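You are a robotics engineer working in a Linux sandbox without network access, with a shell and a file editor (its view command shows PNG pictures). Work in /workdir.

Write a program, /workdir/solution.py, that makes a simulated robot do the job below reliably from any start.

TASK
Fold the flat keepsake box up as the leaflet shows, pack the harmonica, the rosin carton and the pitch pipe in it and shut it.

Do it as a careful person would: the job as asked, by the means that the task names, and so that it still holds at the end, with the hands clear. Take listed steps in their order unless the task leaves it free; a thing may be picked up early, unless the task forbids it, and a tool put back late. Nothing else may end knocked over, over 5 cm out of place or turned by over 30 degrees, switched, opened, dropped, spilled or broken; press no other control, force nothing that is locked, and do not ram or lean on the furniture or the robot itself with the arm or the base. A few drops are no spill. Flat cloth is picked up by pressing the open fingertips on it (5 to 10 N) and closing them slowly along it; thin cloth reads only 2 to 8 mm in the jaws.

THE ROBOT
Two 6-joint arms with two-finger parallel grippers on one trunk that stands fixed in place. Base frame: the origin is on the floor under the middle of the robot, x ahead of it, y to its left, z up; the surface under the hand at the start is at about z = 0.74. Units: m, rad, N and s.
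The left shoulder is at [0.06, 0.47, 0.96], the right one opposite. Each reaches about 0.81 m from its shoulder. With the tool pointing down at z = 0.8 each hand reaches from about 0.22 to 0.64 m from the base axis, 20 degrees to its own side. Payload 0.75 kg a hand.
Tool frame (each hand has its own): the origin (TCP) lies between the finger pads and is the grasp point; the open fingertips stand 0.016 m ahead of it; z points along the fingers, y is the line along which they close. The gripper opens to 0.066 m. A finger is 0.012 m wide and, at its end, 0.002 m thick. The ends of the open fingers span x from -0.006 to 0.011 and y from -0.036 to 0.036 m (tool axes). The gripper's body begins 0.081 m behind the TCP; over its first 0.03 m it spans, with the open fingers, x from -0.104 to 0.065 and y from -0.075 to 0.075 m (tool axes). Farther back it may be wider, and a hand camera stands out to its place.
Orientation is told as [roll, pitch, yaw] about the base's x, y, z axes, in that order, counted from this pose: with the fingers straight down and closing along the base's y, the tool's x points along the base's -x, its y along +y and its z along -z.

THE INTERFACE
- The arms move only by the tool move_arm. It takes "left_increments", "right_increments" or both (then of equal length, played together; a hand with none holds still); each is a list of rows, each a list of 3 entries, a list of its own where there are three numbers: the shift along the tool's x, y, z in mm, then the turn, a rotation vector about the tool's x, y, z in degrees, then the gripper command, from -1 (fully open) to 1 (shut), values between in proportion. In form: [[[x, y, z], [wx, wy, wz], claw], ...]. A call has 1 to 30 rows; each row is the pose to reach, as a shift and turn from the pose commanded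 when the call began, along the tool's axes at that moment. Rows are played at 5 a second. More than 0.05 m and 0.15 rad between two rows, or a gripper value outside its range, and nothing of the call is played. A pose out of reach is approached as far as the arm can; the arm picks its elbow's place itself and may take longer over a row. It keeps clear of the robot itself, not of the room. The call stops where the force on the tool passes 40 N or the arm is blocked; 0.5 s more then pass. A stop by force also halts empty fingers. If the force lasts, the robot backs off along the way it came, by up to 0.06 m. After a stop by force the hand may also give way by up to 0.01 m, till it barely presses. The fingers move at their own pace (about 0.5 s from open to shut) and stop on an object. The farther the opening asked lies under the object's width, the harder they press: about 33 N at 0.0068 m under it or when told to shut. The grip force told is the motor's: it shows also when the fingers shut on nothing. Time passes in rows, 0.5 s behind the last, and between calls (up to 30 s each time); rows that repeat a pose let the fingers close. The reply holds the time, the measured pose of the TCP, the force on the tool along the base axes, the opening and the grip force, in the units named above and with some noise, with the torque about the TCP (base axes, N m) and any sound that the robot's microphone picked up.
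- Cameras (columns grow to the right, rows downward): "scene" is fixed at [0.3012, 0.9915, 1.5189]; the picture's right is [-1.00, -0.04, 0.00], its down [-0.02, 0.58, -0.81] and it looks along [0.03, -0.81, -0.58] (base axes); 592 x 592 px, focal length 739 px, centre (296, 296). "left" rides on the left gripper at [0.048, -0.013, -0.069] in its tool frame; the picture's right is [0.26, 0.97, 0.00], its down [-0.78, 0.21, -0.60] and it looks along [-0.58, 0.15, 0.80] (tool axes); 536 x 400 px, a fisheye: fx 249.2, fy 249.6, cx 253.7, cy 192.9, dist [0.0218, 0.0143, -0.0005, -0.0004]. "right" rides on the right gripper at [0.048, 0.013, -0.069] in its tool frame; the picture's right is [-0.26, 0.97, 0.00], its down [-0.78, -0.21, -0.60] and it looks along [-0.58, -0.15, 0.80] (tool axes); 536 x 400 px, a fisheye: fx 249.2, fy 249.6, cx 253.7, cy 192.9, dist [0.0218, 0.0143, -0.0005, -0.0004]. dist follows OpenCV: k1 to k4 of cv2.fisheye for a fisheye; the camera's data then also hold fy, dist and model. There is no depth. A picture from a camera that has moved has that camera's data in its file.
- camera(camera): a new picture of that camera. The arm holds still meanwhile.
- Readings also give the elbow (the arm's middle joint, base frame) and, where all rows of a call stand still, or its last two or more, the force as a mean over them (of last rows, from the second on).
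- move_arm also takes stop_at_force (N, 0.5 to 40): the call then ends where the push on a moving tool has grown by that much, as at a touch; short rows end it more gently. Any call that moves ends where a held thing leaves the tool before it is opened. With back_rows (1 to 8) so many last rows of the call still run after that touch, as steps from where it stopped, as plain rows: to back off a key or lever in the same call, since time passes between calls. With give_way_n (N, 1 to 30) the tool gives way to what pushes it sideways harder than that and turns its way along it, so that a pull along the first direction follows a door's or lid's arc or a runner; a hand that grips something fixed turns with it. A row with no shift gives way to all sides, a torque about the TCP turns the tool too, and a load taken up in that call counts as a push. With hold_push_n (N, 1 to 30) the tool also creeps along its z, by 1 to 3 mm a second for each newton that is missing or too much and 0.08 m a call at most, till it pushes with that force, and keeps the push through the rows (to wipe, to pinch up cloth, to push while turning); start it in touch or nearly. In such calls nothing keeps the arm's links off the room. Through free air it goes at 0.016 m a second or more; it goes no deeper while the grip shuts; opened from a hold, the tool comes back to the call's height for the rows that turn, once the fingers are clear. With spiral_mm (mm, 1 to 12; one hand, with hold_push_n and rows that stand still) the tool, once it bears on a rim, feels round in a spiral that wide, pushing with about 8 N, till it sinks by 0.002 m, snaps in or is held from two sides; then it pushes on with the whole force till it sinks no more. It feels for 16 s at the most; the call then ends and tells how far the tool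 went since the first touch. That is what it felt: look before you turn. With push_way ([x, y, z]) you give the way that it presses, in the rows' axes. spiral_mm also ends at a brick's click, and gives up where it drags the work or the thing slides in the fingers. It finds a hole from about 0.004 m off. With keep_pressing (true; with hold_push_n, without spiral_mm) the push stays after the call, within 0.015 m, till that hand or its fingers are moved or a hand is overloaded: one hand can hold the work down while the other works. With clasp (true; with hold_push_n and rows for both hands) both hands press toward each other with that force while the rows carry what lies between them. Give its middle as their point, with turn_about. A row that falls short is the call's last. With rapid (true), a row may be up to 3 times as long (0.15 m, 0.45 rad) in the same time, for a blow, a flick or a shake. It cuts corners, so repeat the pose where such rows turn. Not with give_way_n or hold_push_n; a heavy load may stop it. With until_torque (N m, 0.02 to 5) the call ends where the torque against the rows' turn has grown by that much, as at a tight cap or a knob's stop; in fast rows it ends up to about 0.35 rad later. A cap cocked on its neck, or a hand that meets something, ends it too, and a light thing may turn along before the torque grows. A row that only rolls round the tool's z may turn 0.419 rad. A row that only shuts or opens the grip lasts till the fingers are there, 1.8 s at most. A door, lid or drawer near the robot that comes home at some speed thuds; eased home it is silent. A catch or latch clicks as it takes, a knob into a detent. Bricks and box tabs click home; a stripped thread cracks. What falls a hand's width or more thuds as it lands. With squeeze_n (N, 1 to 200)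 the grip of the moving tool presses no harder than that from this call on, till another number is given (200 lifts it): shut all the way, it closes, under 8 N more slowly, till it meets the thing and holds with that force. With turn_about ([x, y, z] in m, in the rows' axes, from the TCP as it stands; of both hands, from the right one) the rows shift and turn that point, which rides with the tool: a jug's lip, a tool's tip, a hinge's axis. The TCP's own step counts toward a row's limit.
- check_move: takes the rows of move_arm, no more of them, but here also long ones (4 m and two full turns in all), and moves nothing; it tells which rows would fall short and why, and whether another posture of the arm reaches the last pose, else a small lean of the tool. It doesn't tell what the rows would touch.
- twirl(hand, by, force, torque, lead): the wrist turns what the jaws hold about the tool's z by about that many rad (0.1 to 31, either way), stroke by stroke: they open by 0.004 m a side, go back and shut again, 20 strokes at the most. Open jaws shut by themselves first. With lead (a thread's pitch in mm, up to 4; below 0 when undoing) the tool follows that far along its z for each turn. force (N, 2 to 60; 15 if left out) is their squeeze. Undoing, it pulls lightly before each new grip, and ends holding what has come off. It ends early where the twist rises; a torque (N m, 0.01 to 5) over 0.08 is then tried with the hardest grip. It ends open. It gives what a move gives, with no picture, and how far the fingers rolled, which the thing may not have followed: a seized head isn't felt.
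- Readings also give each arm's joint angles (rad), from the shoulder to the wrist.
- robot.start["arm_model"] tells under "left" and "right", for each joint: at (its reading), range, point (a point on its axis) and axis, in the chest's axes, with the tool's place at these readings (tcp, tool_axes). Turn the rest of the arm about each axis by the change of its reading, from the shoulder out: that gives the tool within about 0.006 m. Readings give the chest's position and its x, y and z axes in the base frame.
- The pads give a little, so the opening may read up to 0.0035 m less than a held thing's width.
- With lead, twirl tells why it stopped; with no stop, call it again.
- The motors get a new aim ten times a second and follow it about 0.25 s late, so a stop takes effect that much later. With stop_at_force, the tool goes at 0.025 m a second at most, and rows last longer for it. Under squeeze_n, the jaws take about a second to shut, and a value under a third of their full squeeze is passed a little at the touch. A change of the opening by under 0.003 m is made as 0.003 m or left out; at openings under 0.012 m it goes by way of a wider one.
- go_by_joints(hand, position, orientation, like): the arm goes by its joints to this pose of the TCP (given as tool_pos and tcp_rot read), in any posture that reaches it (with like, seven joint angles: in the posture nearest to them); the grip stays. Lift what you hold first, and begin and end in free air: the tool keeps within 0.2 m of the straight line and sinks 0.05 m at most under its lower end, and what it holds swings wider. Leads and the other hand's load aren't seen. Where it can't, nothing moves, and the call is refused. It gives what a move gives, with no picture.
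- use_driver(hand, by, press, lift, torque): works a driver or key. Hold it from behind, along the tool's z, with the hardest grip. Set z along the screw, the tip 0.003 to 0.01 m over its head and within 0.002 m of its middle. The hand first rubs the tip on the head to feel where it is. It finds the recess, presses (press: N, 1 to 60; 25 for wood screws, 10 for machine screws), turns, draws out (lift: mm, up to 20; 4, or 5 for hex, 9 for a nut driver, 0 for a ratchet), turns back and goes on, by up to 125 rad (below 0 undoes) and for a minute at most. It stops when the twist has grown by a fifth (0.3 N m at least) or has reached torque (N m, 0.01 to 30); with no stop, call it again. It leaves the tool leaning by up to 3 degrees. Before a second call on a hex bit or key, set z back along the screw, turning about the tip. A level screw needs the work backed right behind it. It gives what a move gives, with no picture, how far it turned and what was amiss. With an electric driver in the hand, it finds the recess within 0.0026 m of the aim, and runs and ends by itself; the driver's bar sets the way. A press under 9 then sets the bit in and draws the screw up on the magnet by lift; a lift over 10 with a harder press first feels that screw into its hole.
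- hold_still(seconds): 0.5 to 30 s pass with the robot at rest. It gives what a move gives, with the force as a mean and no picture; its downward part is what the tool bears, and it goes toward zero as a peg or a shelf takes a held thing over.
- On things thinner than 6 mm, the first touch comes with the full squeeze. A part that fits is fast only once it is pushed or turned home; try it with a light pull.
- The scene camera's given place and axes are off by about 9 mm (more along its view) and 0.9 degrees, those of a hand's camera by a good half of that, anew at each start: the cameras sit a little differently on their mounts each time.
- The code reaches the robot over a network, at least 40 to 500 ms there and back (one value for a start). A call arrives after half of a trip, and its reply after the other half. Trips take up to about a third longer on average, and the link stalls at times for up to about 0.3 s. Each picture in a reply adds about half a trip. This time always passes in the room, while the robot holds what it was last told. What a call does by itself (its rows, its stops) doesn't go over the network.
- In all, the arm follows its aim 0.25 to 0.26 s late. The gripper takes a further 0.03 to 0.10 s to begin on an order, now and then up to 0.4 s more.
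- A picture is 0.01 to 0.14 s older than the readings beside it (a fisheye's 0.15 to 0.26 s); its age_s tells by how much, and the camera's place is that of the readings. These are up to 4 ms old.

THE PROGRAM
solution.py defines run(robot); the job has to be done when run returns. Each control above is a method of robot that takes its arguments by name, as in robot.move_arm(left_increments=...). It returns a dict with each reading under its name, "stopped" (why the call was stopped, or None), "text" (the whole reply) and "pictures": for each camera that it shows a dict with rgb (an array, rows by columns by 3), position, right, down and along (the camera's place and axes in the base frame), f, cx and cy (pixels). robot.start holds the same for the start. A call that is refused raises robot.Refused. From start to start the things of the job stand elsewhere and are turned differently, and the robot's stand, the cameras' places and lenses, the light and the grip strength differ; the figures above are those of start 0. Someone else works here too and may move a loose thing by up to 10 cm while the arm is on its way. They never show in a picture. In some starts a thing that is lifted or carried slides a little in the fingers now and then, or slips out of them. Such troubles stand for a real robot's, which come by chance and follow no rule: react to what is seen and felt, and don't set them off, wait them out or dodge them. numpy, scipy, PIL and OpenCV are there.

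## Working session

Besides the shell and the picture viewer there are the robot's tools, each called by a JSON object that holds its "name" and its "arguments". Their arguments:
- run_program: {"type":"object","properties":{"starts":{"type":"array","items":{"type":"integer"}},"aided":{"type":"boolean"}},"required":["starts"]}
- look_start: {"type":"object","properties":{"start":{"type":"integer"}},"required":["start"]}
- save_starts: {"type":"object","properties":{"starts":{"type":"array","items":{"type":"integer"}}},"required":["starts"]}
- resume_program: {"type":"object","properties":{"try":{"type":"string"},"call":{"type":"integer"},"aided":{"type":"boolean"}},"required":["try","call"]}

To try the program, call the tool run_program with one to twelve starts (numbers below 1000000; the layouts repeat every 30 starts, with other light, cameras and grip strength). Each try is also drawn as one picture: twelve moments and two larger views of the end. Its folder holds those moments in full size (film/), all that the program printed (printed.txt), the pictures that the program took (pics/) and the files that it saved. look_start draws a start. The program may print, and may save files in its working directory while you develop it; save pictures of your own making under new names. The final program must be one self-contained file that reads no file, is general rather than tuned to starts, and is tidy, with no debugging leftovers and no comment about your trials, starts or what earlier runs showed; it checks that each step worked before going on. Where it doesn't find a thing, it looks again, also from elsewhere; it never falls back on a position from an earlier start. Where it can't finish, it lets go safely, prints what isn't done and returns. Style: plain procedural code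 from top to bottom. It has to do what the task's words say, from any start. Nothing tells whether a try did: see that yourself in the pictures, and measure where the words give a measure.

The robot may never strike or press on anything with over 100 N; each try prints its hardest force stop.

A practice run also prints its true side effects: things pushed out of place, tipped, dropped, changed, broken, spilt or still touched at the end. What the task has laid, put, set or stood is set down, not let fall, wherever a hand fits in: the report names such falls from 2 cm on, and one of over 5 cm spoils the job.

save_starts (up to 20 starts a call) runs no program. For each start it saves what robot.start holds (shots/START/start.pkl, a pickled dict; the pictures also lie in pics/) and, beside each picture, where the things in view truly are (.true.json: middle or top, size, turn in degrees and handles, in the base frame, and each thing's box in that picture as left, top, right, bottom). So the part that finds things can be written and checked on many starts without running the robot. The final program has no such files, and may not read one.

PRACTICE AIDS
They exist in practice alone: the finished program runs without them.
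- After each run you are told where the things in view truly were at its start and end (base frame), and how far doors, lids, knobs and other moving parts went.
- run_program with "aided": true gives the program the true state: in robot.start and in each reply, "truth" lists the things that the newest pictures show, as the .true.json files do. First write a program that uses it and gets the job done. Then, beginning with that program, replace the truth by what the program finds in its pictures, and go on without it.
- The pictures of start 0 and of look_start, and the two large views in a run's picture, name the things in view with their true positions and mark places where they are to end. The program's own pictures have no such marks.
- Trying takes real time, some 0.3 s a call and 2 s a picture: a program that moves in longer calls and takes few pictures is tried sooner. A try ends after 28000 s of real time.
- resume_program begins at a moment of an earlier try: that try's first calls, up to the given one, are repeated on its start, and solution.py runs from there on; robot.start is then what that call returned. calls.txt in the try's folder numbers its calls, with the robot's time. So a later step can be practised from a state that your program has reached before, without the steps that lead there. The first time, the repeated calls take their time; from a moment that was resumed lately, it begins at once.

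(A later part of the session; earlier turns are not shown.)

{"name": "run_program", "arguments": {"starts": [61,63,64,76,79,80,85,72,44,48,57,32], "aided": true}}

```text
start 61: the program ran to its end; ended at 2354 s after 1223 calls; force stops 4, the hardest at 40 N; side effects: none; picture: runs/081_start61/film.png
truly, at the start (base frame, m): flat keepsake box middle [0.367, -0.103, 0.741], turned -165.0 degrees; harmonica middle [0.487, 0.155, 0.749], turned -87.0 degrees; flat keepsake box inside top [0.367, -0.104, 0.743], turned -165.0 degrees; rosin carton middle [0.271, 0.169, 0.749], turned 82.0 degrees; pitch pipe middle [0.283, 0.32, 0.748], turned 139.0 degrees; flat keepsake box front wall middle [0.334, 0.015, 0.741], turned to -0.0 degrees (shut 90.0, open 0.0); flat keepsake box wall top middle [0.326, 0.043, 0.741], turned to -0.0 degrees (shut 90.0, open 0.0); flat keepsake box inner wall middle [0.319, 0.07, 0.741], turned to 0.0 degrees (shut 90.0, open 0.0); flat keepsake box right side middle [0.254, -0.134, 0.741], turned to 0.0 degrees (shut 90.0, open 0.0); flat keepsake box left side middle [0.48, -0.071, 0.741], turned to 0.0 degrees (shut 90.0, open 0.0); flat keepsake box right front ear middle [0.221, -0.016, 0.741], turned to -0.0 degrees (shut 90.0, open 0.0); flat keepsake box left front ear middle [0.447, 0.047, 0.741], turned to -0.0 degrees (shut 90.0, open 0.0); flat keepsake box back wall middle [0.399, -0.221, 0.741], turned to -0.0 degrees (shut 90.0, open 0.0); flat keepsake box right back ear middle [0.286, -0.251, 0.741], turned to 0.0 degrees (shut 90.0, open 0.0); flat keepsake box left back ear middle [0.512, -0.189, 0.741], turned to 0.0 degrees (shut 90.0, open 0.0); box leaflet middle [0.661, -0.013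, 0.873], turned -96.0 degrees
truly, at the end (base frame, m): flat keepsake box middle [0.369, -0.045, 0.741], turned -167.0 degrees; flat keepsake box inside top [0.369, -0.046, 0.743], turned -167.0 degrees; flat keepsake box wall top middle [0.347, 0.046, 0.793], turned to 89.0 degrees (shut 90.0, open 0.0); flat keepsake box front wall middle [0.347, 0.05, 0.767], turned to 89.4 degrees (shut 90.0, open 0.0); flat keepsake box inner wall middle [0.348, 0.043, 0.768], turned to 90.2 degrees (shut 90.0, open 0.0); flat keepsake box lid flap middle [0.349, 0.04, 0.77], turned to 90.6 degrees (shut 90.0, open 0.0); flat keepsake box right back ear middle [0.327, -0.147, 0.767], turned to 94.8 degrees (shut 90.0, open 0.0); flat keepsake box back wall middle [0.39, -0.138, 0.767], turned to 90.6 degrees (shut 90.0, open 0.0); flat keepsake box lid middle [0.37, -0.049, 0.792], turned to 89.8 degrees (shut 90.0, open 0.0); flat keepsake box left lid wing middle [0.454, -0.026, 0.772], turned to 87.8 degrees (shut 90.0, open 0.0); flat keepsake box left side middle [0.458, -0.024, 0.767], turned to 89.3 degrees (shut 90.0, open 0.0); flat keepsake box right lid wing middle [0.283, -0.066, 0.772], turned to 87.8 degrees (shut 90.0, open 0.0); flat keepsake box right side middle [0.279, -0.065, 0.767], turned to 89.3 degrees (shut 90.0, open 0.0)
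truly, parts that move: flat keepsake box front wall turns from 90 (shut) to 0 (open) degrees: -0 at the start, -2.6 to 90.6 on the way, 89.4 at the end; flat keepsake box wall top turns from 90 (shut) to 0 (open) degrees: -0 at the start, -0.1 to 90.4 on the way, 89 at the end; flat keepsake box inner wall turns from 90 (shut) to 0 (open) degrees: 0 at the start, 0 to 122.2 on the way, 90.2 at the end; flat keepsake box right side turns from 90 (shut) to 0 (open) degrees: 0 at the start, 0 to 161.8 on the way, 89.3 at the end; flat keepsake box left side turns from 90 (shut) to 0 (open) degrees: 0 at the start, 0 to 160.2 on the way, 89.3 at the end; flat keepsake box right front ear turns from 90 (shut) to 0 (open) degrees: -0 at the start, -78.9 to 105.3 on the way, 89.6 at the end; flat keepsake box left front ear turns from 90 (shut) to 0 (open) degrees: -0 at the start, -75.5 to 105.5 on the way, 89.6 at the end; flat keepsake box back wall turns from 90 (shut) to 0 (open) degrees: -0 at the start, -1.5 to 90.6 on the way, 90.6 at the end
DONE back wall=91 lid=90 flap=91 far wing=88 near wing=88 [ 0.369 -0.045 13.   ]

start 63: the program ran to its end; ended at 2188 s after 1162 calls; force stops 3, the hardest at 40 N; side effects: none; picture: runs/081_start63/film.png
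truly, at the start (base frame, m): flat keepsake box middle [0.394, -0.153, 0.741], turned -174.0 degrees; harmonica middle [0.548, 0.129, 0.749], turned -175.0 degrees; flat keepsake box inside top [0.394, -0.155, 0.743], turned -174.0 degrees; rosin carton middle [0.328, 0.147, 0.749], turned 12.0 degrees; pitch pipe middle [0.407, 0.17, 0.748], turned 77.0 degrees; flat keepsake box inner wall middle [0.374, 0.025, 0.741], turned to 0.0 degrees (shut 90.0, open 0.0); flat keepsake box back wall middle [0.407, -0.275, 0.741], turned to -0.0 degrees (shut 90.0, open 0.0); flat keepsake box right side middle [0.277, -0.166, 0.741], turned to 0.0 degrees (shut 90.0, open 0.0); flat keepsake box right back ear middle [0.29, -0.287, 0.741], turned to 0.0 degrees (shut 90.0, open 0.0); flat keepsake box wall top middle [0.377, -0.003, 0.741], turned to -0.0 degrees (shut 90.0, open 0.0); flat keepsake box front wall middle [0.38, -0.032, 0.741], turned to -0.0 degrees (shut 90.0, open 0.0); flat keepsake box left side middle [0.51, -0.141, 0.741], turned to 0.0 degrees (shut 90.0, open 0.0); flat keepsake box right front ear middle [0.264, -0.044, 0.741], turned to -0.0 degrees (shut 90.0, open 0.0); flat keepsake box left back ear middle [0.523, -0.262, 0.741], turned to 0.0 degrees (shut 90.0, open 0.0); flat keepsake box lid middle [0.419, -0.391, 0.741], turned to 0.0 degrees (shut 90.0, open 0.0); flat keepsake box left front ear middle [0.497, -0.019, 0.741], turned to -0.0 degrees (shut 90.0, open 0.0)
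truly, at the end (base frame, m): flat keepsake box middle [0.356, -0.044, 0.741], turned -164.0 degrees; flat keepsake box inside top [0.356, -0.046, 0.743], turned -164.0 degrees; flat keepsake box wall top middle [0.33, 0.046, 0.793], turned to 89.3 degrees (shut 90.0, open 0.0); flat keepsake box front wall middle [0.329, 0.049, 0.767], turned to 89.4 degrees (shut 90.0, open 0.0); flat keepsake box inner wall middle [0.331, 0.042, 0.767], turned to 89.9 degrees (shut 90.0, open 0.0); flat keepsake box lid flap middle [0.332, 0.039, 0.77], turned to 90.4 degrees (shut 90.0, open 0.0); flat keepsake box right back ear middle [0.32, -0.148, 0.767], turned to 96.6 degrees (shut 90.0, open 0.0); flat keepsake box back wall middle [0.383, -0.137, 0.767], turned to 90.6 degrees (shut 90.0, open 0.0); flat keepsake box lid middle [0.357, -0.049, 0.792], turned to 89.9 degrees (shut 90.0, open 0.0); flat keepsake box left lid wing middle [0.441, -0.021, 0.771], turned to 87.9 degrees (shut 90.0, open 0.0); flat keepsake box right lid wing middle [0.272, -0.07, 0.771], turned to 87.9 degrees (shut 90.0, open 0.0); flat keepsake box left side middle [0.444, -0.019, 0.767], turned to 89.3 degrees (shut 90.0, open 0.0); flat keepsake box right side middle [0.268, -0.07, 0.767], turned to 89.3 degrees (shut 90.0, open 0.0)
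truly, parts that move: flat keepsake box inner wall turns from 90 (shut) to 0 (open) degrees: 0 at the start, 0 to 125.4 on the way, 89.9 at the end; flat keepsake box back wall turns from 90 (shut) to 0 (open) degrees: -0 at the start, -1.4 to 90.7 on the way, 90.6 at the end; flat keepsake box right side turns from 90 (shut) to 0 (open) degrees: 0 at the start, 0 to 155.5 on the way, 89.3 at the end; flat keepsake box right back ear turns from 90 (shut) to 0 (open) degrees: 0 at the start, -63.1 to 172 on the way, 96.6 at the end; flat keepsake box wall top turns from 90 (shut) to 0 (open) degrees: -0 at the start, -0.1 to 90.9 on the way, 89.3 at the end; flat keepsake box front wall turns from 90 (shut) to 0 (open) degrees: -0 at the start, -1 to 92.1 on the way, 89.4 at the end; flat keepsake box left side turns from 90 (shut) to 0 (open) degrees: 0 at the start, 0 to 158.6 on the way, 89.3 at the end; flat keepsake box right front ear turns from 90 (shut) to 0 (open) degrees: -0 at the start, -63.1 to 104 on the way, 89.6 at the end
DONE back wall=91 lid=90 flap=90 far wing=88 near wing=88 [ 0.356 -0.044 16.   ]

start 64: the program ran to its end; ended at 1966 s after 1114 calls; force stops 2, the hardest at 40 N; side effects: none; picture: runs/081_start64/film.png
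truly, at the start (base frame, m): flat keepsake box middle [0.433, -0.081, 0.741], turned 170.0 degrees; harmonica middle [0.365, 0.217, 0.749], turned 173.0 degrees; flat keepsake box inside top [0.433, -0.082, 0.743], turned 170.0 degrees; rosin carton middle [0.356, 0.15, 0.749], turned 72.0 degrees; pitch pipe middle [0.265, 0.14, 0.748], turned 149.0 degrees; flat keepsake box right side middle [0.318, -0.061, 0.741], turned to 0.0 degrees (shut 90.0, open 0.0); flat keepsake box right back ear middle [0.298, -0.181, 0.741], turned to 0.0 degrees (shut 90.0, open 0.0); flat keepsake box back wall middle [0.413, -0.201, 0.741], turned to -0.0 degrees (shut 90.0, open 0.0); flat keepsake box right front ear middle [0.339, 0.06, 0.741], turned to -0.0 degrees (shut 90.0, open 0.0); flat keepsake box front wall middle [0.454, 0.04, 0.741], turned to -0.0 degrees (shut 90.0, open 0.0); flat keepsake box right lid wing middle [0.287, -0.302, 0.741], turned to 0.0 degrees (shut 90.0, open 0.0); flat keepsake box inner wall middle [0.464, 0.096, 0.741], turned to 0.0 degrees (shut 90.0, open 0.0); flat keepsake box wall top middle [0.459, 0.068, 0.741], turned to -0.0 degrees (shut 90.0, open 0.0); flat keepsake box left side middle [0.549, -0.1, 0.741], turned to 0.0 degrees (shut 90.0, open 0.0); flat keepsake box lid middle [0.393, -0.316, 0.741], turned to 0.0 degrees (shut 90.0, open 0.0); flat keepsake box left back ear middle [0.528, -0.22, 0.741], turned to 0.0 degrees (shut 90.0, open 0.0)
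truly, at the end (base frame, m): flat keepsake box middle [0.364, -0.043, 0.741], turned -167.0 degrees; flat keepsake box inside top [0.364, -0.045, 0.743], turned -167.0 degrees; flat keepsake box wall top middle [0.344, 0.048, 0.792], turned to 90.6 degrees (shut 90.0, open 0.0); flat keepsake box front wall middle [0.343, 0.051, 0.767], turned to 89.4 degrees (shut 90.0, open 0.0); flat keepsake box inner wall middle [0.344, 0.045, 0.767], turned to 88.6 degrees (shut 90.0, open 0.0); flat keepsake box lid flap middle [0.345, 0.041, 0.768], turned to 89.9 degrees (shut 90.0, open 0.0); flat keepsake box right back ear middle [0.322, -0.145, 0.767], turned to 95.1 degrees (shut 90.0, open 0.0); flat keepsake box back wall middle [0.385, -0.137, 0.767], turned to 90.6 degrees (shut 90.0, open 0.0); flat keepsake box lid middle [0.365, -0.047, 0.791], turned to 90.4 degrees (shut 90.0, open 0.0); flat keepsake box right lid wing middle [0.279, -0.063, 0.771], turned to 87.9 degrees (shut 90.0, open 0.0); flat keepsake box left lid wing middle [0.45, -0.025, 0.771], turned to 87.9 degrees (shut 90.0, open 0.0); flat keepsake box left side middle [0.454, -0.023, 0.767], turned to 89.4 degrees (shut 90.0, open 0.0); flat keepsake box right side middle [0.274, -0.063, 0.767], turned to 89.4 degrees (shut 90.0, open 0.0); box leaflet middle [0.677, -0.27, 0.873], turned -90.0 degrees
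truly, parts that move: flat keepsake box right side turns from 90 (shut) to 0 (open) degrees: 0 at the start, 0 to 155.8 on the way, 89.4 at the end; flat keepsake box right back ear turns from 90 (shut) to 0 (open) degrees: 0 at the start, -64.1 to 172 on the way, 95.1 at the end; flat keepsake box back wall turns from 90 (shut) to 0 (open) degrees: -0 at the start, -1.2 to 90.6 on the way, 90.6 at the end; flat keepsake box right front ear turns from 90 (shut) to 0 (open) degrees: -0 at the start, -64.2 to 104.3 on the way, 89.6 at the end; flat keepsake box front wall turns from 90 (shut) to 0 (open) degrees: -0 at the start, -2.6 to 90.6 on the way, 89.4 at the end; flat keepsake box right lid wing turns from 90 (shut) to 0 (open) degrees: 0 at the start, 0 to 109.8 on the way, 87.9 at the end; flat keepsake box inner wall turns from 90 (shut) to 0 (open) degrees: 0 at the start, 0 to 122.2 on the way, 88.6 at the end; flat keepsake box wall top turns from 90 (shut) to 0 (open) degrees: -0 at the start, -0.1 to 92.1 on the way, 90.6 at the end
DONE back wall=91 lid=90 flap=90 far wing=88 near wing=88 [ 0.364 -0.043 13.   ]

start 76: the program ran to its end; ended at 2373 s after 1216 calls; force stops 2, the hardest at 40 N; side effects: none; picture: runs/081_start76/film.png
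truly, at the start (base frame, m): flat keepsake box middle [0.344, -0.028, 0.741], turned -164.0 degrees; harmonica middle [0.583, 0.277, 0.749], turned -21.0 degrees; flat keepsake box inside top [0.345, -0.029, 0.743], turned -164.0 degrees; rosin carton middle [0.47, 0.33, 0.749], turned 22.0 degrees; pitch pipe middle [0.325, 0.27, 0.748], turned -123.0 degrees; flat keepsake box right side middle [0.231, -0.059, 0.741], turned to 0.0 degrees (shut 90.0, open 0.0); flat keepsake box front wall middle [0.311, 0.09, 0.741], turned to -0.0 degrees (shut 90.0, open 0.0); flat keepsake box right front ear middle [0.198, 0.059, 0.741], turned to -0.0 degrees (shut 90.0, open 0.0); flat keepsake box wall top middle [0.303, 0.118, 0.741], turned to -0.0 degrees (shut 90.0, open 0.0); flat keepsake box inner wall middle [0.295, 0.145, 0.741], turned to 0.0 degrees (shut 90.0, open 0.0); flat keepsake box left side middle [0.457, 0.004, 0.741], turned to 0.0 degrees (shut 90.0, open 0.0); flat keepsake box back wall middle [0.377, -0.145, 0.741], turned to -0.0 degrees (shut 90.0, open 0.0); flat keepsake box right back ear middle [0.264, -0.177, 0.741], turned to 0.0 degrees (shut 90.0, open 0.0); flat keepsake box left front ear middle [0.424, 0.122, 0.741], turned to -0.0 degrees (shut 90.0, open 0.0); flat keepsake box left back ear middle [0.49, -0.113, 0.741], turned to 0.0 degrees (shut 90.0, open 0.0); flat keepsake box lid middle [0.409, -0.258, 0.741], turned to 0.0 degrees (shut 90.0, open 0.0)
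truly, at the end (base frame, m): flat keepsake box middle [0.36, -0.046, 0.741], turned -166.0 degrees; flat keepsake box inside top [0.36, -0.047, 0.743], turned -166.0 degrees; flat keepsake box wall top middle [0.338, 0.045, 0.793], turned to 88.8 degrees (shut 90.0, open 0.0); flat keepsake box front wall middle [0.337, 0.048, 0.767], turned to 89.4 degrees (shut 90.0, open 0.0); flat keepsake box lid flap middle [0.34, 0.038, 0.771], turned to 90.9 degrees (shut 90.0, open 0.0); flat keepsake box inner wall middle [0.339, 0.041, 0.768], turned to 90.4 degrees (shut 90.0, open 0.0); flat keepsake box right back ear middle [0.319, -0.148, 0.767], turned to 96.6 degrees (shut 90.0, open 0.0); flat keepsake box back wall middle [0.383, -0.139, 0.767], turned to 90.7 degrees (shut 90.0, open 0.0); flat keepsake box lid middle [0.361, -0.05, 0.792], turned to 89.4 degrees (shut 90.0, open 0.0); flat keepsake box left lid wing middle [0.446, -0.026, 0.772], turned to 87.8 degrees (shut 90.0, open 0.0); flat keepsake box left side middle [0.449, -0.024, 0.767], turned to 89.2 degrees (shut 90.0, open 0.0); flat keepsake box right lid wing middle [0.275, -0.067, 0.772], turned to 87.8 degrees (shut 90.0, open 0.0); flat keepsake box right side middle [0.271, -0.067, 0.767], turned to 89.2 degrees (shut 90.0, open 0.0)
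truly, parts that move: flat keepsake box right side turns from 90 (shut) to 0 (open) degrees: 0 at the start, 0 to 161.9 on the way, 89.2 at the end; flat keepsake box front wall turns from 90 (shut) to 0 (open) degrees: -0 at the start, -2.9 to 90.8 on the way, 89.4 at the end; flat keepsake box right front ear turns from 90 (shut) to 0 (open) degrees: -0 at the start, -78.9 to 105.1 on the way, 89.6 at the end; flat keepsake box wall top turns from 90 (shut) to 0 (open) degrees: -0 at the start, -0.6 to 91.3 on the way, 88.8 at the end; flat keepsake box inner wall turns from 90 (shut) to 0 (open) degrees: 0 at the start, 0 to 122.3 on the way, 90.4 at the end; flat keepsake box left side turns from 90 (shut) to 0 (open) degrees: 0 at the start, 0 to 156.6 on the way, 89.2 at the end; flat keepsake box back wall turns from 90 (shut) to 0 (open) degrees: -0 at the start, -1.3 to 90.7 on the way, 90.7 at the end; flat keepsake box right back ear turns from 90 (shut) to 0 (open) degrees: 0 at the start, -78.9 to 172 on the way, 96.6 at the end
DONE back wall=91 lid=89 flap=91 far wing=88 near wing=88 [ 0.36  -0.046 14.   ]

start 79: the program ran to its end; ended at 2213 s after 1196 calls; force stops 5, the hardest at 53 N; side effects: none; picture: runs/081_start79/film.png
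truly, at the start (base frame, m): flat keepsake box middle [0.386, -0.026, 0.741], turned 179.0 degrees; harmonica middle [0.341, 0.387, 0.749], turned -59.0 degrees; flat keepsake box inside top [0.386, -0.027, 0.743], turned 179.0 degrees; rosin carton middle [0.276, 0.246, 0.749], turned -162.0 degrees; pitch pipe middle [0.443, 0.278, 0.748], turned 76.0 degrees; flat keepsake box right front ear middle [0.272, 0.1, 0.741], turned to -0.0 degrees (shut 90.0, open 0.0); flat keepsake box right side middle [0.269, -0.023, 0.741], turned to 0.0 degrees (shut 90.0, open 0.0); flat keepsake box front wall middle [0.389, 0.097, 0.741], turned to -0.0 degrees (shut 90.0, open 0.0); flat keepsake box wall top middle [0.39, 0.125, 0.741], turned to -0.0 degrees (shut 90.0, open 0.0); flat keepsake box inner wall middle [0.39, 0.154, 0.741], turned to 0.0 degrees (shut 90.0, open 0.0); flat keepsake box right back ear middle [0.266, -0.144, 0.741], turned to 0.0 degrees (shut 90.0, open 0.0); flat keepsake box back wall middle [0.383, -0.148, 0.741], turned to -0.0 degrees (shut 90.0, open 0.0); flat keepsake box left front ear middle [0.506, 0.094, 0.741], turned to -0.0 degrees (shut 90.0, open 0.0); flat keepsake box left side middle [0.503, -0.029, 0.741], turned to 0.0 degrees (shut 90.0, open 0.0); flat keepsake box left back ear middle [0.5, -0.15, 0.741], turned to 0.0 degrees (shut 90.0, open 0.0); flat keepsake box right lid wing middle [0.272, -0.265, 0.741], turned to 0.0 degrees (shut 90.0, open 0.0)
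truly, at the end (base frame, m): flat keepsake box middle [0.362, -0.044, 0.741], turned -169.0 degrees; flat keepsake box inside top [0.362, -0.046, 0.743], turned -169.0 degrees; flat keepsake box wall top middle [0.343, 0.047, 0.793], turned to 89.9 degrees (shut 90.0, open 0.0); flat keepsake box front wall middle [0.343, 0.051, 0.767], turned to 89.4 degrees (shut 90.0, open 0.0); flat keepsake box inner wall middle [0.344, 0.044, 0.767], turned to 89.3 degrees (shut 90.0, open 0.0); flat keepsake box lid flap middle [0.345, 0.041, 0.768], turned to 90.0 degrees (shut 90.0, open 0.0); flat keepsake box right back ear middle [0.318, -0.146, 0.767], turned to 95.2 degrees (shut 90.0, open 0.0); flat keepsake box back wall middle [0.381, -0.139, 0.767], turned to 90.6 degrees (shut 90.0, open 0.0); flat keepsake box lid middle [0.363, -0.049, 0.791], turned to 90.4 degrees (shut 90.0, open 0.0); flat keepsake box left lid wing middle [0.448, -0.028, 0.771], turned to 87.9 degrees (shut 90.0, open 0.0); flat keepsake box left side middle [0.452, -0.026, 0.767], turned to 89.4 degrees (shut 90.0, open 0.0); flat keepsake box right lid wing middle [0.276, -0.063, 0.771], turned to 87.9 degrees (shut 90.0, open 0.0); flat keepsake box right side middle [0.272, -0.062, 0.767], turned to 89.4 degrees (shut 90.0, open 0.0)
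truly, parts that move: flat keepsake box right front ear turns from 90 (shut) to 0 (open) degrees: -0 at the start, -68.6 to 104.2 on the way, 89.6 at the end; flat keepsake box right side turns from 90 (shut) to 0 (open) degrees: 0 at the start, 0 to 158.1 on the way, 89.4 at the end; flat keepsake box front wall turns from 90 (shut) to 0 (open) degrees: -0 at the start, -1.6 to 90.6 on the way, 89.4 at the end; flat keepsake box wall top turns from 90 (shut) to 0 (open) degrees: -0 at the start, -0.1 to 91.3 on the way, 89.9 at the end; flat keepsake box inner wall turns from 90 (shut) to 0 (open) degrees: 0 at the start, 0 to 121.8 on the way, 89.3 at the end; flat keepsake box right back ear turns from 90 (shut) to 0 (open) degrees: 0 at the start, -68.6 to 172 on the way, 95.2 at the end; flat keepsake box back wall turns from 90 (shut) to 0 (open) degrees: -0 at the start, -2.1 to 90.7 on the way, 90.6 at the end; flat keepsake box left front ear turns from 90 (shut) to 0 (open) degrees: -0 at the start, -55.5 to 103.7 on the way, 89.6 at the end
DONE back wall=91 lid=90 flap=90 far wing=88 near wing=88 [ 0.362 -0.044 11.   ]

start 80: the program ran to its end; ended at 2520 s after 1277 calls; force stops 7, the hardest at 40 N; side effects: none; picture: runs/081_start80/film.png
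truly, at the start (base frame, m): flat keepsake box middle [0.345, -0.132, 0.741], turned -178.0 degrees; harmonica middle [0.336, 0.293, 0.749], turned 157.0 degrees; flat keepsake box inside top [0.345, -0.133, 0.743], turned -178.0 degrees; rosin carton middle [0.303, 0.185, 0.749], turned -155.0 degrees; pitch pipe middle [0.423, 0.197, 0.748], turned -152.0 degrees; flat keepsake box front wall middle [0.341, -0.009, 0.741], turned to -0.0 degrees (shut 90.0, open 0.0); flat keepsake box wall top middle [0.34, 0.019, 0.741], turned to -0.0 degrees (shut 90.0, open 0.0); flat keepsake box right side middle [0.228, -0.136, 0.741], turned to 0.0 degrees (shut 90.0, open 0.0); flat keepsake box left side middle [0.462, -0.127, 0.741], turned to 0.0 degrees (shut 90.0, open 0.0); flat keepsake box inner wall middle [0.338, 0.048, 0.741], turned to 0.0 degrees (shut 90.0, open 0.0); flat keepsake box right front ear middle [0.224, -0.013, 0.741], turned to -0.0 degrees (shut 90.0, open 0.0); flat keepsake box left front ear middle [0.457, -0.005, 0.741], turned to -0.0 degrees (shut 90.0, open 0.0); flat keepsake box back wall middle [0.349, -0.254, 0.741], turned to -0.0 degrees (shut 90.0, open 0.0); flat keepsake box right back ear middle [0.232, -0.258, 0.741], turned to 0.0 degrees (shut 90.0, open 0.0); flat keepsake box left back ear middle [0.466, -0.249, 0.741], turned to 0.0 degrees (shut 90.0, open 0.0); box leaflet middle [0.641, -0.034, 0.873], turned -84.0 degrees
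truly, at the end (base frame, m): flat keepsake box middle [0.359, -0.045, 0.741], turned -166.0 degrees; flat keepsake box inside top [0.36, -0.047, 0.743], turned -166.0 degrees; flat keepsake box wall top middle [0.337, 0.046, 0.793], turned to 88.9 degrees (shut 90.0, open 0.0); flat keepsake box front wall middle [0.336, 0.049, 0.767], turned to 89.4 degrees (shut 90.0, open 0.0); flat keepsake box inner wall middle [0.338, 0.042, 0.768], turned to 90.3 degrees (shut 90.0, open 0.0); flat keepsake box lid flap middle [0.338, 0.039, 0.771], turned to 90.7 degrees (shut 90.0, open 0.0); flat keepsake box right back ear middle [0.32, -0.148, 0.767], turned to 95.8 degrees (shut 90.0, open 0.0); flat keepsake box back wall middle [0.383, -0.139, 0.767], turned to 90.7 degrees (shut 90.0, open 0.0); flat keepsake box lid middle [0.36, -0.049, 0.792], turned to 89.6 degrees (shut 90.0, open 0.0); flat keepsake box right lid wing middle [0.274, -0.067, 0.772], turned to 87.8 degrees (shut 90.0, open 0.0); flat keepsake box right side middle [0.27, -0.067, 0.767], turned to 89.2 degrees (shut 90.0, open 0.0); flat keepsake box left lid wing middle [0.445, -0.025, 0.772], turned to 87.8 degrees (shut 90.0, open 0.0); flat keepsake box left side middle [0.449, -0.023, 0.767], turned to 89.2 degrees (shut 90.0, open 0.0)
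truly, parts that move: flat keepsake box front wall turns from 90 (shut) to 0 (open) degrees: -0 at the start, -2.8 to 90.7 on the way, 89.4 at the end; flat keepsake box wall top turns from 90 (shut) to 0 (open) degrees: -0 at the start, -0.1 to 90 on the way, 88.9 at the end; flat keepsake box right side turns from 90 (shut) to 0 (open) degrees: 0 at the start, 0 to 158 on the way, 89.2 at the end; flat keepsake box left side turns from 90 (shut) to 0 (open) degrees: 0 at the start, 0 to 150.8 on the way, 89.2 at the end; flat keepsake box inner wall turns from 90 (shut) to 0 (open) degrees: 0 at the start, 0 to 124.1 on the way, 90.3 at the end; flat keepsake box right front ear turns from 90 (shut) to 0 (open) degrees: -0 at the start, -71.3 to 104.5 on the way, 89.6 at the end; flat keepsake box left front ear turns from 90 (shut) to 0 (open) degrees: -0 at the start, -44.7 to 105 on the way, 89.6 at the end; flat keepsake box back wall turns from 90 (shut) to 0 (open) degrees: -0 at the start, -1.5 to 90.7 on the way, 90.7 at the end
DONE back wall=91 lid=90 flap=91 far wing=88 near wing=88 [ 0.359 -0.045 14.   ]

start 85: the program ran to its end; ended at 2593 s after 1361 calls; force stops 10, the hardest at 48 N; side effects: none; picture: runs/081_start85/film.png
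truly, at the start (base frame, m): flat keepsake box middle [0.369, -0.075, 0.741], turned -165.0 degrees; harmonica middle [0.398, 0.372, 0.749], turned -70.0 degrees; flat keepsake box inside top [0.369, -0.077, 0.743], turned -165.0 degrees; rosin carton middle [0.576, 0.236, 0.749], turned -172.0 degrees; pitch pipe middle [0.273, 0.301, 0.748], turned -75.0 degrees; flat keepsake box right side middle [0.256, -0.105, 0.741], turned to 0.0 degrees (shut 90.0, open 0.0); flat keepsake box front wall middle [0.338, 0.043, 0.741], turned to -0.0 degrees (shut 90.0, open 0.0); flat keepsake box wall top middle [0.331, 0.071, 0.741], turned to -0.0 degrees (shut 90.0, open 0.0); flat keepsake box left side middle [0.482, -0.045, 0.741], turned to 0.0 degrees (shut 90.0, open 0.0); flat keepsake box right front ear middle [0.225, 0.014, 0.741], turned to -0.0 degrees (shut 90.0, open 0.0); flat keepsake box back wall middle [0.4, -0.193, 0.741], turned to -0.0 degrees (shut 90.0, open 0.0); flat keepsake box inner wall middle [0.323, 0.099, 0.741], turned to 0.0 degrees (shut 90.0, open 0.0); flat keepsake box left front ear middle [0.451, 0.073, 0.741], turned to -0.0 degrees (shut 90.0, open 0.0); flat keepsake box right back ear middle [0.287, -0.223, 0.741], turned to 0.0 degrees (shut 90.0, open 0.0); flat keepsake box left back ear middle [0.513, -0.163, 0.741], turned to 0.0 degrees (shut 90.0, open 0.0); flat keepsake box lid middle [0.43, -0.307, 0.741], turned to 0.0 degrees (shut 90.0, open 0.0)
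truly, at the end (base frame, m): flat keepsake box middle [0.354, -0.044, 0.741], turned -165.0 degrees; flat keepsake box inside top [0.354, -0.045, 0.743], turned -165.0 degrees; flat keepsake box wall top middle [0.329, 0.046, 0.793], turned to 89.0 degrees (shut 90.0, open 0.0); flat keepsake box front wall middle [0.328, 0.05, 0.767], turned to 89.4 degrees (shut 90.0, open 0.0); flat keepsake box inner wall middle [0.33, 0.043, 0.768], turned to 90.2 degrees (shut 90.0, open 0.0); flat keepsake box lid flap middle [0.331, 0.04, 0.77], turned to 90.7 degrees (shut 90.0, open 0.0); flat keepsake box right back ear middle [0.316, -0.147, 0.767], turned to 96.5 degrees (shut 90.0, open 0.0); flat keepsake box back wall middle [0.379, -0.137, 0.767], turned to 90.7 degrees (shut 90.0, open 0.0); flat keepsake box lid middle [0.355, -0.048, 0.792], turned to 89.6 degrees (shut 90.0, open 0.0); flat keepsake box left lid wing middle [0.439, -0.022, 0.772], turned to 87.8 degrees (shut 90.0, open 0.0); flat keepsake box left side middle [0.442, -0.02, 0.767], turned to 89.2 degrees (shut 90.0, open 0.0); flat keepsake box right lid wing middle [0.269, -0.068, 0.772], turned to 87.8 degrees (shut 90.0, open 0.0); flat keepsake box right side middle [0.265, -0.068, 0.767], turned to 89.2 degrees (shut 90.0, open 0.0)
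truly, parts that move: flat keepsake box right side turns from 90 (shut) to 0 (open) degrees: 0 at the start, 0 to 152.3 on the way, 89.2 at the end; flat keepsake box front wall turns from 90 (shut) to 0 (open) degrees: -0 at the start, -3.1 to 90.6 on the way, 89.4 at the end; flat keepsake box wall top turns from 90 (shut) to 0 (open) degrees: -0 at the start, -0.1 to 90.3 on the way, 89 at the end; flat keepsake box left side turns from 90 (shut) to 0 (open) degrees: 0 at the start, 0 to 157.7 on the way, 89.2 at the end; flat keepsake box right front ear turns from 90 (shut) to 0 (open) degrees: -0 at the start, -53.5 to 104.8 on the way, 89.6 at the end; flat keepsake box back wall turns from 90 (shut) to 0 (open) degrees: -0 at the start, -1.4 to 90.7 on the way, 90.7 at the end; flat keepsake box inner wall turns from 90 (shut) to 0 (open) degrees: 0 at the start, 0 to 123 on the way, 90.2 at the end; flat keepsake box left front ear turns from 90 (shut) to 0 (open) degrees: -0 at the start, -69.7 to 104.8 on the way, 89.6 at the end
DONE back wall=91 lid=90 flap=91 far wing=88 near wing=88 [ 0.354 -0.044 15.   ]

start 72: the program ran to its end; ended at 3134 s after 1652 calls; force stops 7, the hardest at 48 N; side effects: none; picture: runs/081_start72/film.png
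truly, at the start (base frame, m): flat keepsake box middle [0.31, -0.047, 0.741], turned -146.0 degrees; harmonica middle [0.48, 0.153, 0.749], turned 68.0 degrees; flat keepsake box inside top [0.311, -0.049, 0.743], turned -146.0 degrees; rosin carton middle [0.387, 0.316, 0.749], turned 28.0 degrees; pitch pipe middle [0.274, 0.313, 0.748], turned 2.0 degrees; flat keepsake box front wall middle [0.241, 0.054, 0.741], turned to -0.0 degrees (shut 90.0, open 0.0); flat keepsake box right side middle [0.213, -0.113, 0.741], turned to 0.0 degrees (shut 90.0, open 0.0); flat keepsake box wall top middle [0.225, 0.078, 0.741], turned to -0.0 degrees (shut 90.0, open 0.0); flat keepsake box left side middle [0.407, 0.019, 0.741], turned to 0.0 degrees (shut 90.0, open 0.0); flat keepsake box left front ear middle [0.338, 0.12, 0.741], turned to -0.0 degrees (shut 90.0, open 0.0); flat keepsake box right front ear middle [0.144, -0.011, 0.741], turned to -0.0 degrees (shut 90.0, open 0.0); flat keepsake box back wall middle [0.378, -0.148, 0.741], turned to -0.0 degrees (shut 90.0, open 0.0); flat keepsake box inner wall middle [0.209, 0.101, 0.741], turned to 0.0 degrees (shut 90.0, open 0.0); flat keepsake box right back ear middle [0.281, -0.214, 0.741], turned to 0.0 degrees (shut 90.0, open 0.0); flat keepsake box left back ear middle [0.475, -0.082, 0.741], turned to 0.0 degrees (shut 90.0, open 0.0); flat keepsake box lid middle [0.444, -0.245, 0.741], turned to 0.0 degrees (shut 90.0, open 0.0)
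truly, at the end (base frame, m): flat keepsake box middle [0.414, -0.039, 0.741], turned -176.0 degrees; flat keepsake box lid middle [0.415, -0.045, 0.81], turned to 78.3 degrees (shut 90.0, open 0.0); flat keepsake box left lid wing middle [0.502, -0.032, 0.791], turned to 87.6 degrees (shut 90.0, open 0.0); flat keepsake box back wall middle [0.421, -0.135, 0.767], turned to 90.4 degrees (shut 90.0, open 0.0); flat keepsake box lid flap middle [0.408, 0.046, 0.807], turned to 96.0 degrees (shut 90.0, open 0.0); flat keepsake box left back ear middle [0.484, -0.124, 0.767], turned to 98.1 degrees (shut 90.0, open 0.0); flat keepsake box right lid wing middle [0.327, -0.044, 0.791], turned to 87.8 degrees (shut 90.0, open 0.0); flat keepsake box left side middle [0.506, -0.033, 0.767], turned to 89.2 degrees (shut 90.0, open 0.0); flat keepsake box wall top middle [0.408, 0.054, 0.793], turned to 89.6 degrees (shut 90.0, open 0.0); flat keepsake box right side middle [0.323, -0.045, 0.767], turned to 89.6 degrees (shut 90.0, open 0.0); flat keepsake box inner wall middle [0.408, 0.05, 0.767], turned to 89.6 degrees (shut 90.0, open 0.0); flat keepsake box front wall middle [0.408, 0.057, 0.767], turned to 89.4 degrees (shut 90.0, open 0.0); box leaflet middle [0.677, -0.151, 0.873], turned -76.0 degrees
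truly, parts that move: flat keepsake box front wall turns from 90 (shut) to 0 (open) degrees: -0 at the start, -1.2 to 90.6 on the way, 89.4 at the end; flat keepsake box right side turns from 90 (shut) to 0 (open) degrees: 0 at the start, 0 to 160.4 on the way, 89.6 at the end; flat keepsake box wall top turns from 90 (shut) to 0 (open) degrees: -0 at the start, -0.1 to 91.1 on the way, 89.6 at the end; flat keepsake box left side turns from 90 (shut) to 0 (open) degrees: 0 at the start, 0 to 162 on the way, 89.2 at the end; flat keepsake box left front ear turns from 90 (shut) to 0 (open) degrees: -0 at the start, -78.9 to 102.9 on the way, 89.6 at the end; flat keepsake box right front ear turns from 90 (shut) to 0 (open) degrees: -0 at the start, -72.3 to 104.8 on the way, 89.6 at the end; flat keepsake box back wall turns from 90 (shut) to 0 (open) degrees: -0 at the start, -1 to 91 on the way, 90.4 at the end; flat keepsake box inner wall turns from 90 (shut) to 0 (open) degrees: 0 at the start, -0.1 to 122.6 on the way, 89.6 at the end
Trouble in shutting the lid: the lid does not stay shut.
Trouble in shutting the lid: the lid does not stay shut.
FAILED shut TooLong()

start 44: the program ran to its end; ended at 2402 s after 1256 calls; force stops 8, the hardest at 41 N; side effects: none; picture: runs/081_start44/film.png
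truly, at the start (base frame, m): flat keepsake box middle [0.288, -0.046, 0.741], turned -172.0 degrees; harmonica middle [0.395, 0.23, 0.749], turned 17.0 degrees; flat keepsake box inside top [0.288, -0.047, 0.743], turned -172.0 degrees; rosin carton middle [0.274, 0.344, 0.749], turned -95.0 degrees; pitch pipe middle [0.535, 0.23, 0.748], turned 86.0 degrees; flat keepsake box front wall middle [0.272, 0.076, 0.741], turned to -0.0 degrees (shut 90.0, open 0.0); flat keepsake box wall top middle [0.268, 0.104, 0.741], turned to -0.0 degrees (shut 90.0, open 0.0); flat keepsake box inner wall middle [0.264, 0.132, 0.741], turned to 0.0 degrees (shut 90.0, open 0.0); flat keepsake box left side middle [0.404, -0.03, 0.741], turned to 0.0 degrees (shut 90.0, open 0.0); flat keepsake box left front ear middle [0.388, 0.091, 0.741], turned to -0.0 degrees (shut 90.0, open 0.0); flat keepsake box right side middle [0.172, -0.061, 0.741], turned to 0.0 degrees (shut 90.0, open 0.0); flat keepsake box right front ear middle [0.156, 0.06, 0.741], turned to -0.0 degrees (shut 90.0, open 0.0); flat keepsake box back wall middle [0.304, -0.167, 0.741], turned to -0.0 degrees (shut 90.0, open 0.0); flat keepsake box left back ear middle [0.42, -0.151, 0.741], turned to 0.0 degrees (shut 90.0, open 0.0); flat keepsake box right back ear middle [0.188, -0.182, 0.741], turned to 0.0 degrees (shut 90.0, open 0.0); flat keepsake box lid middle [0.32, -0.283, 0.741], turned to 0.0 degrees (shut 90.0, open 0.0)
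truly, at the end (base frame, m): flat keepsake box middle [0.365, -0.043, 0.741], turned -166.0 degrees; flat keepsake box inside top [0.365, -0.045, 0.743], turned -166.0 degrees; flat keepsake box wall top middle [0.341, 0.047, 0.793], turned to 88.4 degrees (shut 90.0, open 0.0); flat keepsake box front wall middle [0.34, 0.05, 0.767], turned to 89.4 degrees (shut 90.0, open 0.0); flat keepsake box inner wall middle [0.342, 0.043, 0.768], turned to 90.7 degrees (shut 90.0, open 0.0); flat keepsake box lid flap middle [0.343, 0.04, 0.769], turned to 90.0 degrees (shut 90.0, open 0.0); flat keepsake box right back ear middle [0.326, -0.15, 0.767], turned to 90.0 degrees (shut 90.0, open 0.0); flat keepsake box back wall middle [0.389, -0.137, 0.767], turned to 90.5 degrees (shut 90.0, open 0.0); flat keepsake box lid middle [0.366, -0.048, 0.791], turned to 90.3 degrees (shut 90.0, open 0.0); flat keepsake box right lid wing middle [0.28, -0.067, 0.771], turned to 87.9 degrees (shut 90.0, open 0.0); flat keepsake box right side middle [0.276, -0.066, 0.767], turned to 89.3 degrees (shut 90.0, open 0.0); flat keepsake box left lid wing middle [0.45, -0.023, 0.771], turned to 87.9 degrees (shut 90.0, open 0.0); flat keepsake box left side middle [0.453, -0.021, 0.767], turned to 89.3 degrees (shut 90.0, open 0.0)
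truly, parts that move: flat keepsake box front wall turns from 90 (shut) to 0 (open) degrees: -0 at the start, -2.3 to 90.7 on the way, 89.4 at the end; flat keepsake box wall top turns from 90 (shut) to 0 (open) degrees: -0 at the start, -0.1 to 89.7 on the way, 88.4 at the end; flat keepsake box inner wall turns from 90 (shut) to 0 (open) degrees: 0 at the start, 0 to 123.3 on the way, 90.7 at the end; flat keepsake box left side turns from 90 (shut) to 0 (open) degrees: 0 at the start, 0 to 154.5 on the way, 89.3 at the end; flat keepsake box left front ear turns from 90 (shut) to 0 (open) degrees: -0 at the start, -58.3 to 105.5 on the way, 89.6 at the end; flat keepsake box right side turns from 90 (shut) to 0 (open) degrees: 0 at the start, 0 to 149.2 on the way, 89.3 at the end; flat keepsake box right front ear turns from 90 (shut) to 0 (open) degrees: -0 at the start, -40 to 104.4 on the way, 89.6 at the end; flat keepsake box back wall turns from 90 (shut) to 0 (open) degrees: -0 at the start, -1.3 to 90.7 on the way, 90.5 at the end
DONE back wall=90 lid=90 flap=90 far wing=88 near wing=88 [ 0.365 -0.043 14.   ]

start 48: the program ran to its end; ended at 2291 s after 1291 calls; force stops 3, the hardest at 41 N; side effects: none; picture: runs/081_start48/film.png
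truly, at the start (base frame, m): flat keepsake box middle [0.431, -0.128, 0.741], turned -159.0 degrees; harmonica middle [0.535, 0.369, 0.749], turned 29.0 degrees; flat keepsake box inside top [0.432, -0.13, 0.743], turned -159.0 degrees; rosin carton middle [0.407, 0.137, 0.749], turned -97.0 degrees; pitch pipe middle [0.45, 0.216, 0.748], turned -113.0 degrees; flat keepsake box right side middle [0.322, -0.171, 0.741], turned to 0.0 degrees (shut 90.0, open 0.0); flat keepsake box right front ear middle [0.278, -0.057, 0.741], turned to -0.0 degrees (shut 90.0, open 0.0); flat keepsake box front wall middle [0.386, -0.014, 0.741], turned to -0.0 degrees (shut 90.0, open 0.0); flat keepsake box wall top middle [0.376, 0.013, 0.741], turned to -0.0 degrees (shut 90.0, open 0.0); flat keepsake box right back ear middle [0.367, -0.284, 0.741], turned to 0.0 degrees (shut 90.0, open 0.0); flat keepsake box inner wall middle [0.366, 0.039, 0.741], turned to 0.0 degrees (shut 90.0, open 0.0); flat keepsake box back wall middle [0.476, -0.242, 0.741], turned to -0.0 degrees (shut 90.0, open 0.0); flat keepsake box left front ear middle [0.495, 0.029, 0.741], turned to -0.0 degrees (shut 90.0, open 0.0); flat keepsake box left side middle [0.54, -0.085, 0.741], turned to 0.0 degrees (shut 90.0, open 0.0); flat keepsake box left back ear middle [0.585, -0.199, 0.741], turned to 0.0 degrees (shut 90.0, open 0.0); flat keepsake box right lid wing middle [0.42, -0.393, 0.741], turned to 0.0 degrees (shut 90.0, open 0.0)
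truly, at the end (base frame, m): flat keepsake box middle [0.363, -0.041, 0.741], turned -169.0 degrees; flat keepsake box inside top [0.364, -0.042, 0.743], turned -169.0 degrees; flat keepsake box wall top middle [0.346, 0.051, 0.793], turned to 87.5 degrees (shut 90.0, open 0.0); flat keepsake box front wall middle [0.345, 0.054, 0.767], turned to 89.4 degrees (shut 90.0, open 0.0); flat keepsake box inner wall middle [0.346, 0.047, 0.768], turned to 91.6 degrees (shut 90.0, open 0.0); flat keepsake box lid flap middle [0.347, 0.044, 0.77], turned to 90.4 degrees (shut 90.0, open 0.0); flat keepsake box right back ear middle [0.318, -0.141, 0.767], turned to 96.4 degrees (shut 90.0, open 0.0); flat keepsake box back wall middle [0.381, -0.135, 0.767], turned to 90.6 degrees (shut 90.0, open 0.0); flat keepsake box lid middle [0.364, -0.045, 0.792], turned to 89.9 degrees (shut 90.0, open 0.0); flat keepsake box left lid wing middle [0.45, -0.025, 0.772], turned to 87.9 degrees (shut 90.0, open 0.0); flat keepsake box left side middle [0.453, -0.024, 0.767], turned to 89.3 degrees (shut 90.0, open 0.0); flat keepsake box right lid wing middle [0.277, -0.058, 0.772], turned to 87.9 degrees (shut 90.0, open 0.0); flat keepsake box right side middle [0.273, -0.058, 0.767], turned to 89.3 degrees (shut 90.0, open 0.0)
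truly, parts that move: flat keepsake box right side turns from 90 (shut) to 0 (open) degrees: 0 at the start, 0 to 156.6 on the way, 89.3 at the end; flat keepsake box right front ear turns from 90 (shut) to 0 (open) degrees: -0 at the start, -62.6 to 104.8 on the way, 89.6 at the end; flat keepsake box front wall turns from 90 (shut) to 0 (open) degrees: -0 at the start, -2.4 to 90.7 on the way, 89.4 at the end; flat keepsake box wall top turns from 90 (shut) to 0 (open) degrees: -0 at the start, -0.1 to 89.1 on the way, 87.5 at the end; flat keepsake box right back ear turns from 90 (shut) to 0 (open) degrees: 0 at the start, -62.6 to 172 on the way, 96.4 at the end; flat keepsake box inner wall turns from 90 (shut) to 0 (open) degrees: 0 at the start, 0 to 123 on the way, 91.6 at the end; flat keepsake box back wall turns from 90 (shut) to 0 (open) degrees: -0 at the start, -1.5 to 90.6 on the way, 90.6 at the end; flat keepsake box left front ear turns from 90 (shut) to 0 (open) degrees: -0 at the start, -78.9 to 104.6 on the way, 89.6 at the end
DONE back wall=91 lid=90 flap=90 far wing=88 near wing=88 [ 0.363 -0.041 11.   ]

start 57: the program ran to its end; ended at 2214 s after 1145 calls; force stops 2, the hardest at 40 N; side effects: none; picture: runs/081_start57/film.png
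truly, at the start (base frame, m): flat keepsake box middle [0.442, -0.22, 0.741], turned -178.0 degrees; harmonica middle [0.302, 0.055, 0.749], turned 108.0 degrees; flat keepsake box inside top [0.442, -0.222, 0.743], turned -178.0 degrees; rosin carton middle [0.519, 0.123, 0.749], turned -131.0 degrees; pitch pipe middle [0.344, 0.172, 0.748], turned 159.0 degrees; flat keepsake box right side middle [0.325, -0.224, 0.741], turned to 0.0 degrees (shut 90.0, open 0.0); flat keepsake box right front ear middle [0.321, -0.102, 0.741], turned to -0.0 degrees (shut 90.0, open 0.0); flat keepsake box front wall middle [0.438, -0.098, 0.741], turned to -0.0 degrees (shut 90.0, open 0.0); flat keepsake box right back ear middle [0.33, -0.346, 0.741], turned to 0.0 degrees (shut 90.0, open 0.0); flat keepsake box back wall middle [0.447, -0.342, 0.741], turned to -0.0 degrees (shut 90.0, open 0.0); flat keepsake box wall top middle [0.437, -0.069, 0.741], turned to -0.0 degrees (shut 90.0, open 0.0); flat keepsake box inner wall middle [0.436, -0.04, 0.741], turned to 0.0 degrees (shut 90.0, open 0.0); flat keepsake box left side middle [0.559, -0.216, 0.741], turned to 0.0 degrees (shut 90.0, open 0.0); flat keepsake box left front ear middle [0.555, -0.093, 0.741], turned to -0.0 degrees (shut 90.0, open 0.0); flat keepsake box left back ear middle [0.564, -0.337, 0.741], turned to 0.0 degrees (shut 90.0, open 0.0); flat keepsake box right lid wing middle [0.344, -0.466, 0.741], turned to 0.0 degrees (shut 90.0, open 0.0)
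truly, at the end (base frame, m): flat keepsake box middle [0.371, -0.047, 0.741], turned -167.0 degrees; flat keepsake box inside top [0.371, -0.049, 0.743], turned -167.0 degrees; flat keepsake box wall top middle [0.351, 0.044, 0.793], turned to 86.0 degrees (shut 90.0, open 0.0); flat keepsake box front wall middle [0.35, 0.048, 0.767], turned to 89.5 degrees (shut 90.0, open 0.0); flat keepsake box inner wall middle [0.352, 0.041, 0.768], turned to 93.2 degrees (shut 90.0, open 0.0); flat keepsake box lid flap middle [0.352, 0.038, 0.771], turned to 90.7 degrees (shut 90.0, open 0.0); flat keepsake box right back ear middle [0.329, -0.149, 0.767], turned to 95.9 degrees (shut 90.0, open 0.0); flat keepsake box back wall middle [0.392, -0.141, 0.767], turned to 90.6 degrees (shut 90.0, open 0.0); flat keepsake box lid middle [0.372, -0.051, 0.792], turned to 89.6 degrees (shut 90.0, open 0.0); flat keepsake box right lid wing middle [0.285, -0.067, 0.772], turned to 87.8 degrees (shut 90.0, open 0.0); flat keepsake box left lid wing middle [0.457, -0.029, 0.772], turned to 87.8 degrees (shut 90.0, open 0.0); flat keepsake box right side middle [0.281, -0.067, 0.767], turned to 89.2 degrees (shut 90.0, open 0.0); flat keepsake box left side middle [0.461, -0.027, 0.767], turned to 89.2 degrees (shut 90.0, open 0.0); box leaflet middle [0.716, -0.343, 0.873], turned -94.0 degrees
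truly, parts that move: flat keepsake box right side turns from 90 (shut) to 0 (open) degrees: 0 at the start, 0 to 155.7 on the way, 89.2 at the end; flat keepsake box right front ear turns from 90 (shut) to 0 (open) degrees: -0 at the start, -62.2 to 105.4 on the way, 89.6 at the end; flat keepsake box front wall turns from 90 (shut) to 0 (open) degrees: -0 at the start, -2.5 to 92.2 on the way, 89.5 at the end; flat keepsake box right back ear turns from 90 (shut) to 0 (open) degrees: 0 at the start, -62.2 to 172 on the way, 95.9 at the end; flat keepsake box back wall turns from 90 (shut) to 0 (open) degrees: -0 at the start, -1.4 to 90.7 on the way, 90.6 at the end; flat keepsake box wall top turns from 90 (shut) to 0 (open) degrees: -0 at the start, -0.1 to 90.6 on the way, 86 at the end; flat keepsake box inner wall turns from 90 (shut) to 0 (open) degrees: 0 at the start, -0.1 to 123.4 on the way, 93.2 at the end; flat keepsake box left side turns from 90 (shut) to 0 (open) degrees: 0 at the start, 0 to 158.8 on the way, 89.2 at the end
DONE back wall=91 lid=90 flap=91 far wing=88 near wing=88 [ 0.371 -0.047 13.   ]

start 32: the program ran to its end; ended at 2857 s after 1366 calls; force stops 8, the hardest at 49 N; side effects: none; picture: runs/081_start32/film.png
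truly, at the start (base frame, m): flat keepsake box middle [0.353, -0.144, 0.741], turned -167.0 degrees; harmonica middle [0.41, 0.21, 0.749], turned -96.0 degrees; flat keepsake box inside top [0.353, -0.146, 0.743], turned -167.0 degrees; rosin carton middle [0.307, 0.104, 0.749], turned -15.0 degrees; pitch pipe middle [0.296, 0.208, 0.748], turned -145.0 degrees; flat keepsake box front wall middle [0.326, -0.025, 0.741], turned to -0.0 degrees (shut 90.0, open 0.0); flat keepsake box right side middle [0.239, -0.17, 0.741], turned to 0.0 degrees (shut 90.0, open 0.0); flat keepsake box wall top middle [0.319, 0.003, 0.741], turned to -0.0 degrees (shut 90.0, open 0.0); flat keepsake box right front ear middle [0.212, -0.051, 0.741], turned to -0.0 degrees (shut 90.0, open 0.0); flat keepsake box inner wall middle [0.313, 0.031, 0.741], turned to 0.0 degrees (shut 90.0, open 0.0); flat keepsake box left side middle [0.467, -0.118, 0.741], turned to 0.0 degrees (shut 90.0, open 0.0); flat keepsake box left front ear middle [0.44, 0.001, 0.741], turned to -0.0 degrees (shut 90.0, open 0.0); flat keepsake box back wall middle [0.38, -0.264, 0.741], turned to -0.0 degrees (shut 90.0, open 0.0); flat keepsake box right back ear middle [0.266, -0.289, 0.741], turned to 0.0 degrees (shut 90.0, open 0.0); flat keepsake box left back ear middle [0.494, -0.237, 0.741], turned to 0.0 degrees (shut 90.0, open 0.0); flat keepsake box lid middle [0.406, -0.378, 0.741], turned to 0.0 degrees (shut 90.0, open 0.0)
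truly, at the end (base frame, m): flat keepsake box middle [0.353, -0.048, 0.741], turned -166.0 degrees; flat keepsake box inside top [0.353, -0.049, 0.743], turned -166.0 degrees; flat keepsake box wall top middle [0.33, 0.043, 0.793], turned to 88.4 degrees (shut 90.0, open 0.0); flat keepsake box front wall middle [0.329, 0.046, 0.767], turned to 89.4 degrees (shut 90.0, open 0.0); flat keepsake box inner wall middle [0.331, 0.039, 0.768], turned to 90.8 degrees (shut 90.0, open 0.0); flat keepsake box lid flap middle [0.331, 0.036, 0.771], turned to 90.7 degrees (shut 90.0, open 0.0); flat keepsake box right back ear middle [0.314, -0.151, 0.767], turned to 96.4 degrees (shut 90.0, open 0.0); flat keepsake box back wall middle [0.377, -0.141, 0.767], turned to 90.7 degrees (shut 90.0, open 0.0); flat keepsake box lid middle [0.354, -0.052, 0.792], turned to 89.6 degrees (shut 90.0, open 0.0); flat keepsake box left lid wing middle [0.438, -0.027, 0.772], turned to 87.8 degrees (shut 90.0, open 0.0); flat keepsake box left side middle [0.442, -0.025, 0.767], turned to 89.2 degrees (shut 90.0, open 0.0); flat keepsake box right lid wing middle [0.268, -0.071, 0.772], turned to 87.8 degrees (shut 90.0, open 0.0); flat keepsake box right side middle [0.264, -0.071, 0.767], turned to 89.2 degrees (shut 90.0, open 0.0)
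truly, parts that move: flat keepsake box front wall turns from 90 (shut) to 0 (open) degrees: -0 at the start, -1.6 to 90.6 on the way, 89.4 at the end; flat keepsake box right side turns from 90 (shut) to 0 (open) degrees: 0 at the start, 0 to 158.4 on the way, 89.2 at the end; flat keepsake box wall top turns from 90 (shut) to 0 (open) degrees: -0 at the start, -0.1 to 89.7 on the way, 88.4 at the end; flat keepsake box right front ear turns from 90 (shut) to 0 (open) degrees: -0 at the start, -71.7 to 105.1 on the way, 89.6 at the end; flat keepsake box inner wall turns from 90 (shut) to 0 (open) degrees: 0 at the start, -0.5 to 121.6 on the way, 90.8 at the end; flat keepsake box left side turns from 90 (shut) to 0 (open) degrees: 0 at the start, 0 to 160.9 on the way, 89.2 at the end; flat keepsake box left front ear turns from 90 (shut) to 0 (open) degrees: -0 at the start, -78.9 to 102.4 on the way, 89.6 at the end; flat keepsake box back wall turns from 90 (shut) to 0 (open) degrees: -0 at the start, -1.6 to 90.7 on the way, 90.7 at the end
DONE back wall=91 lid=90 flap=91 far wing=88 near wing=88 [ 0.353 -0.048 14.   ]
```

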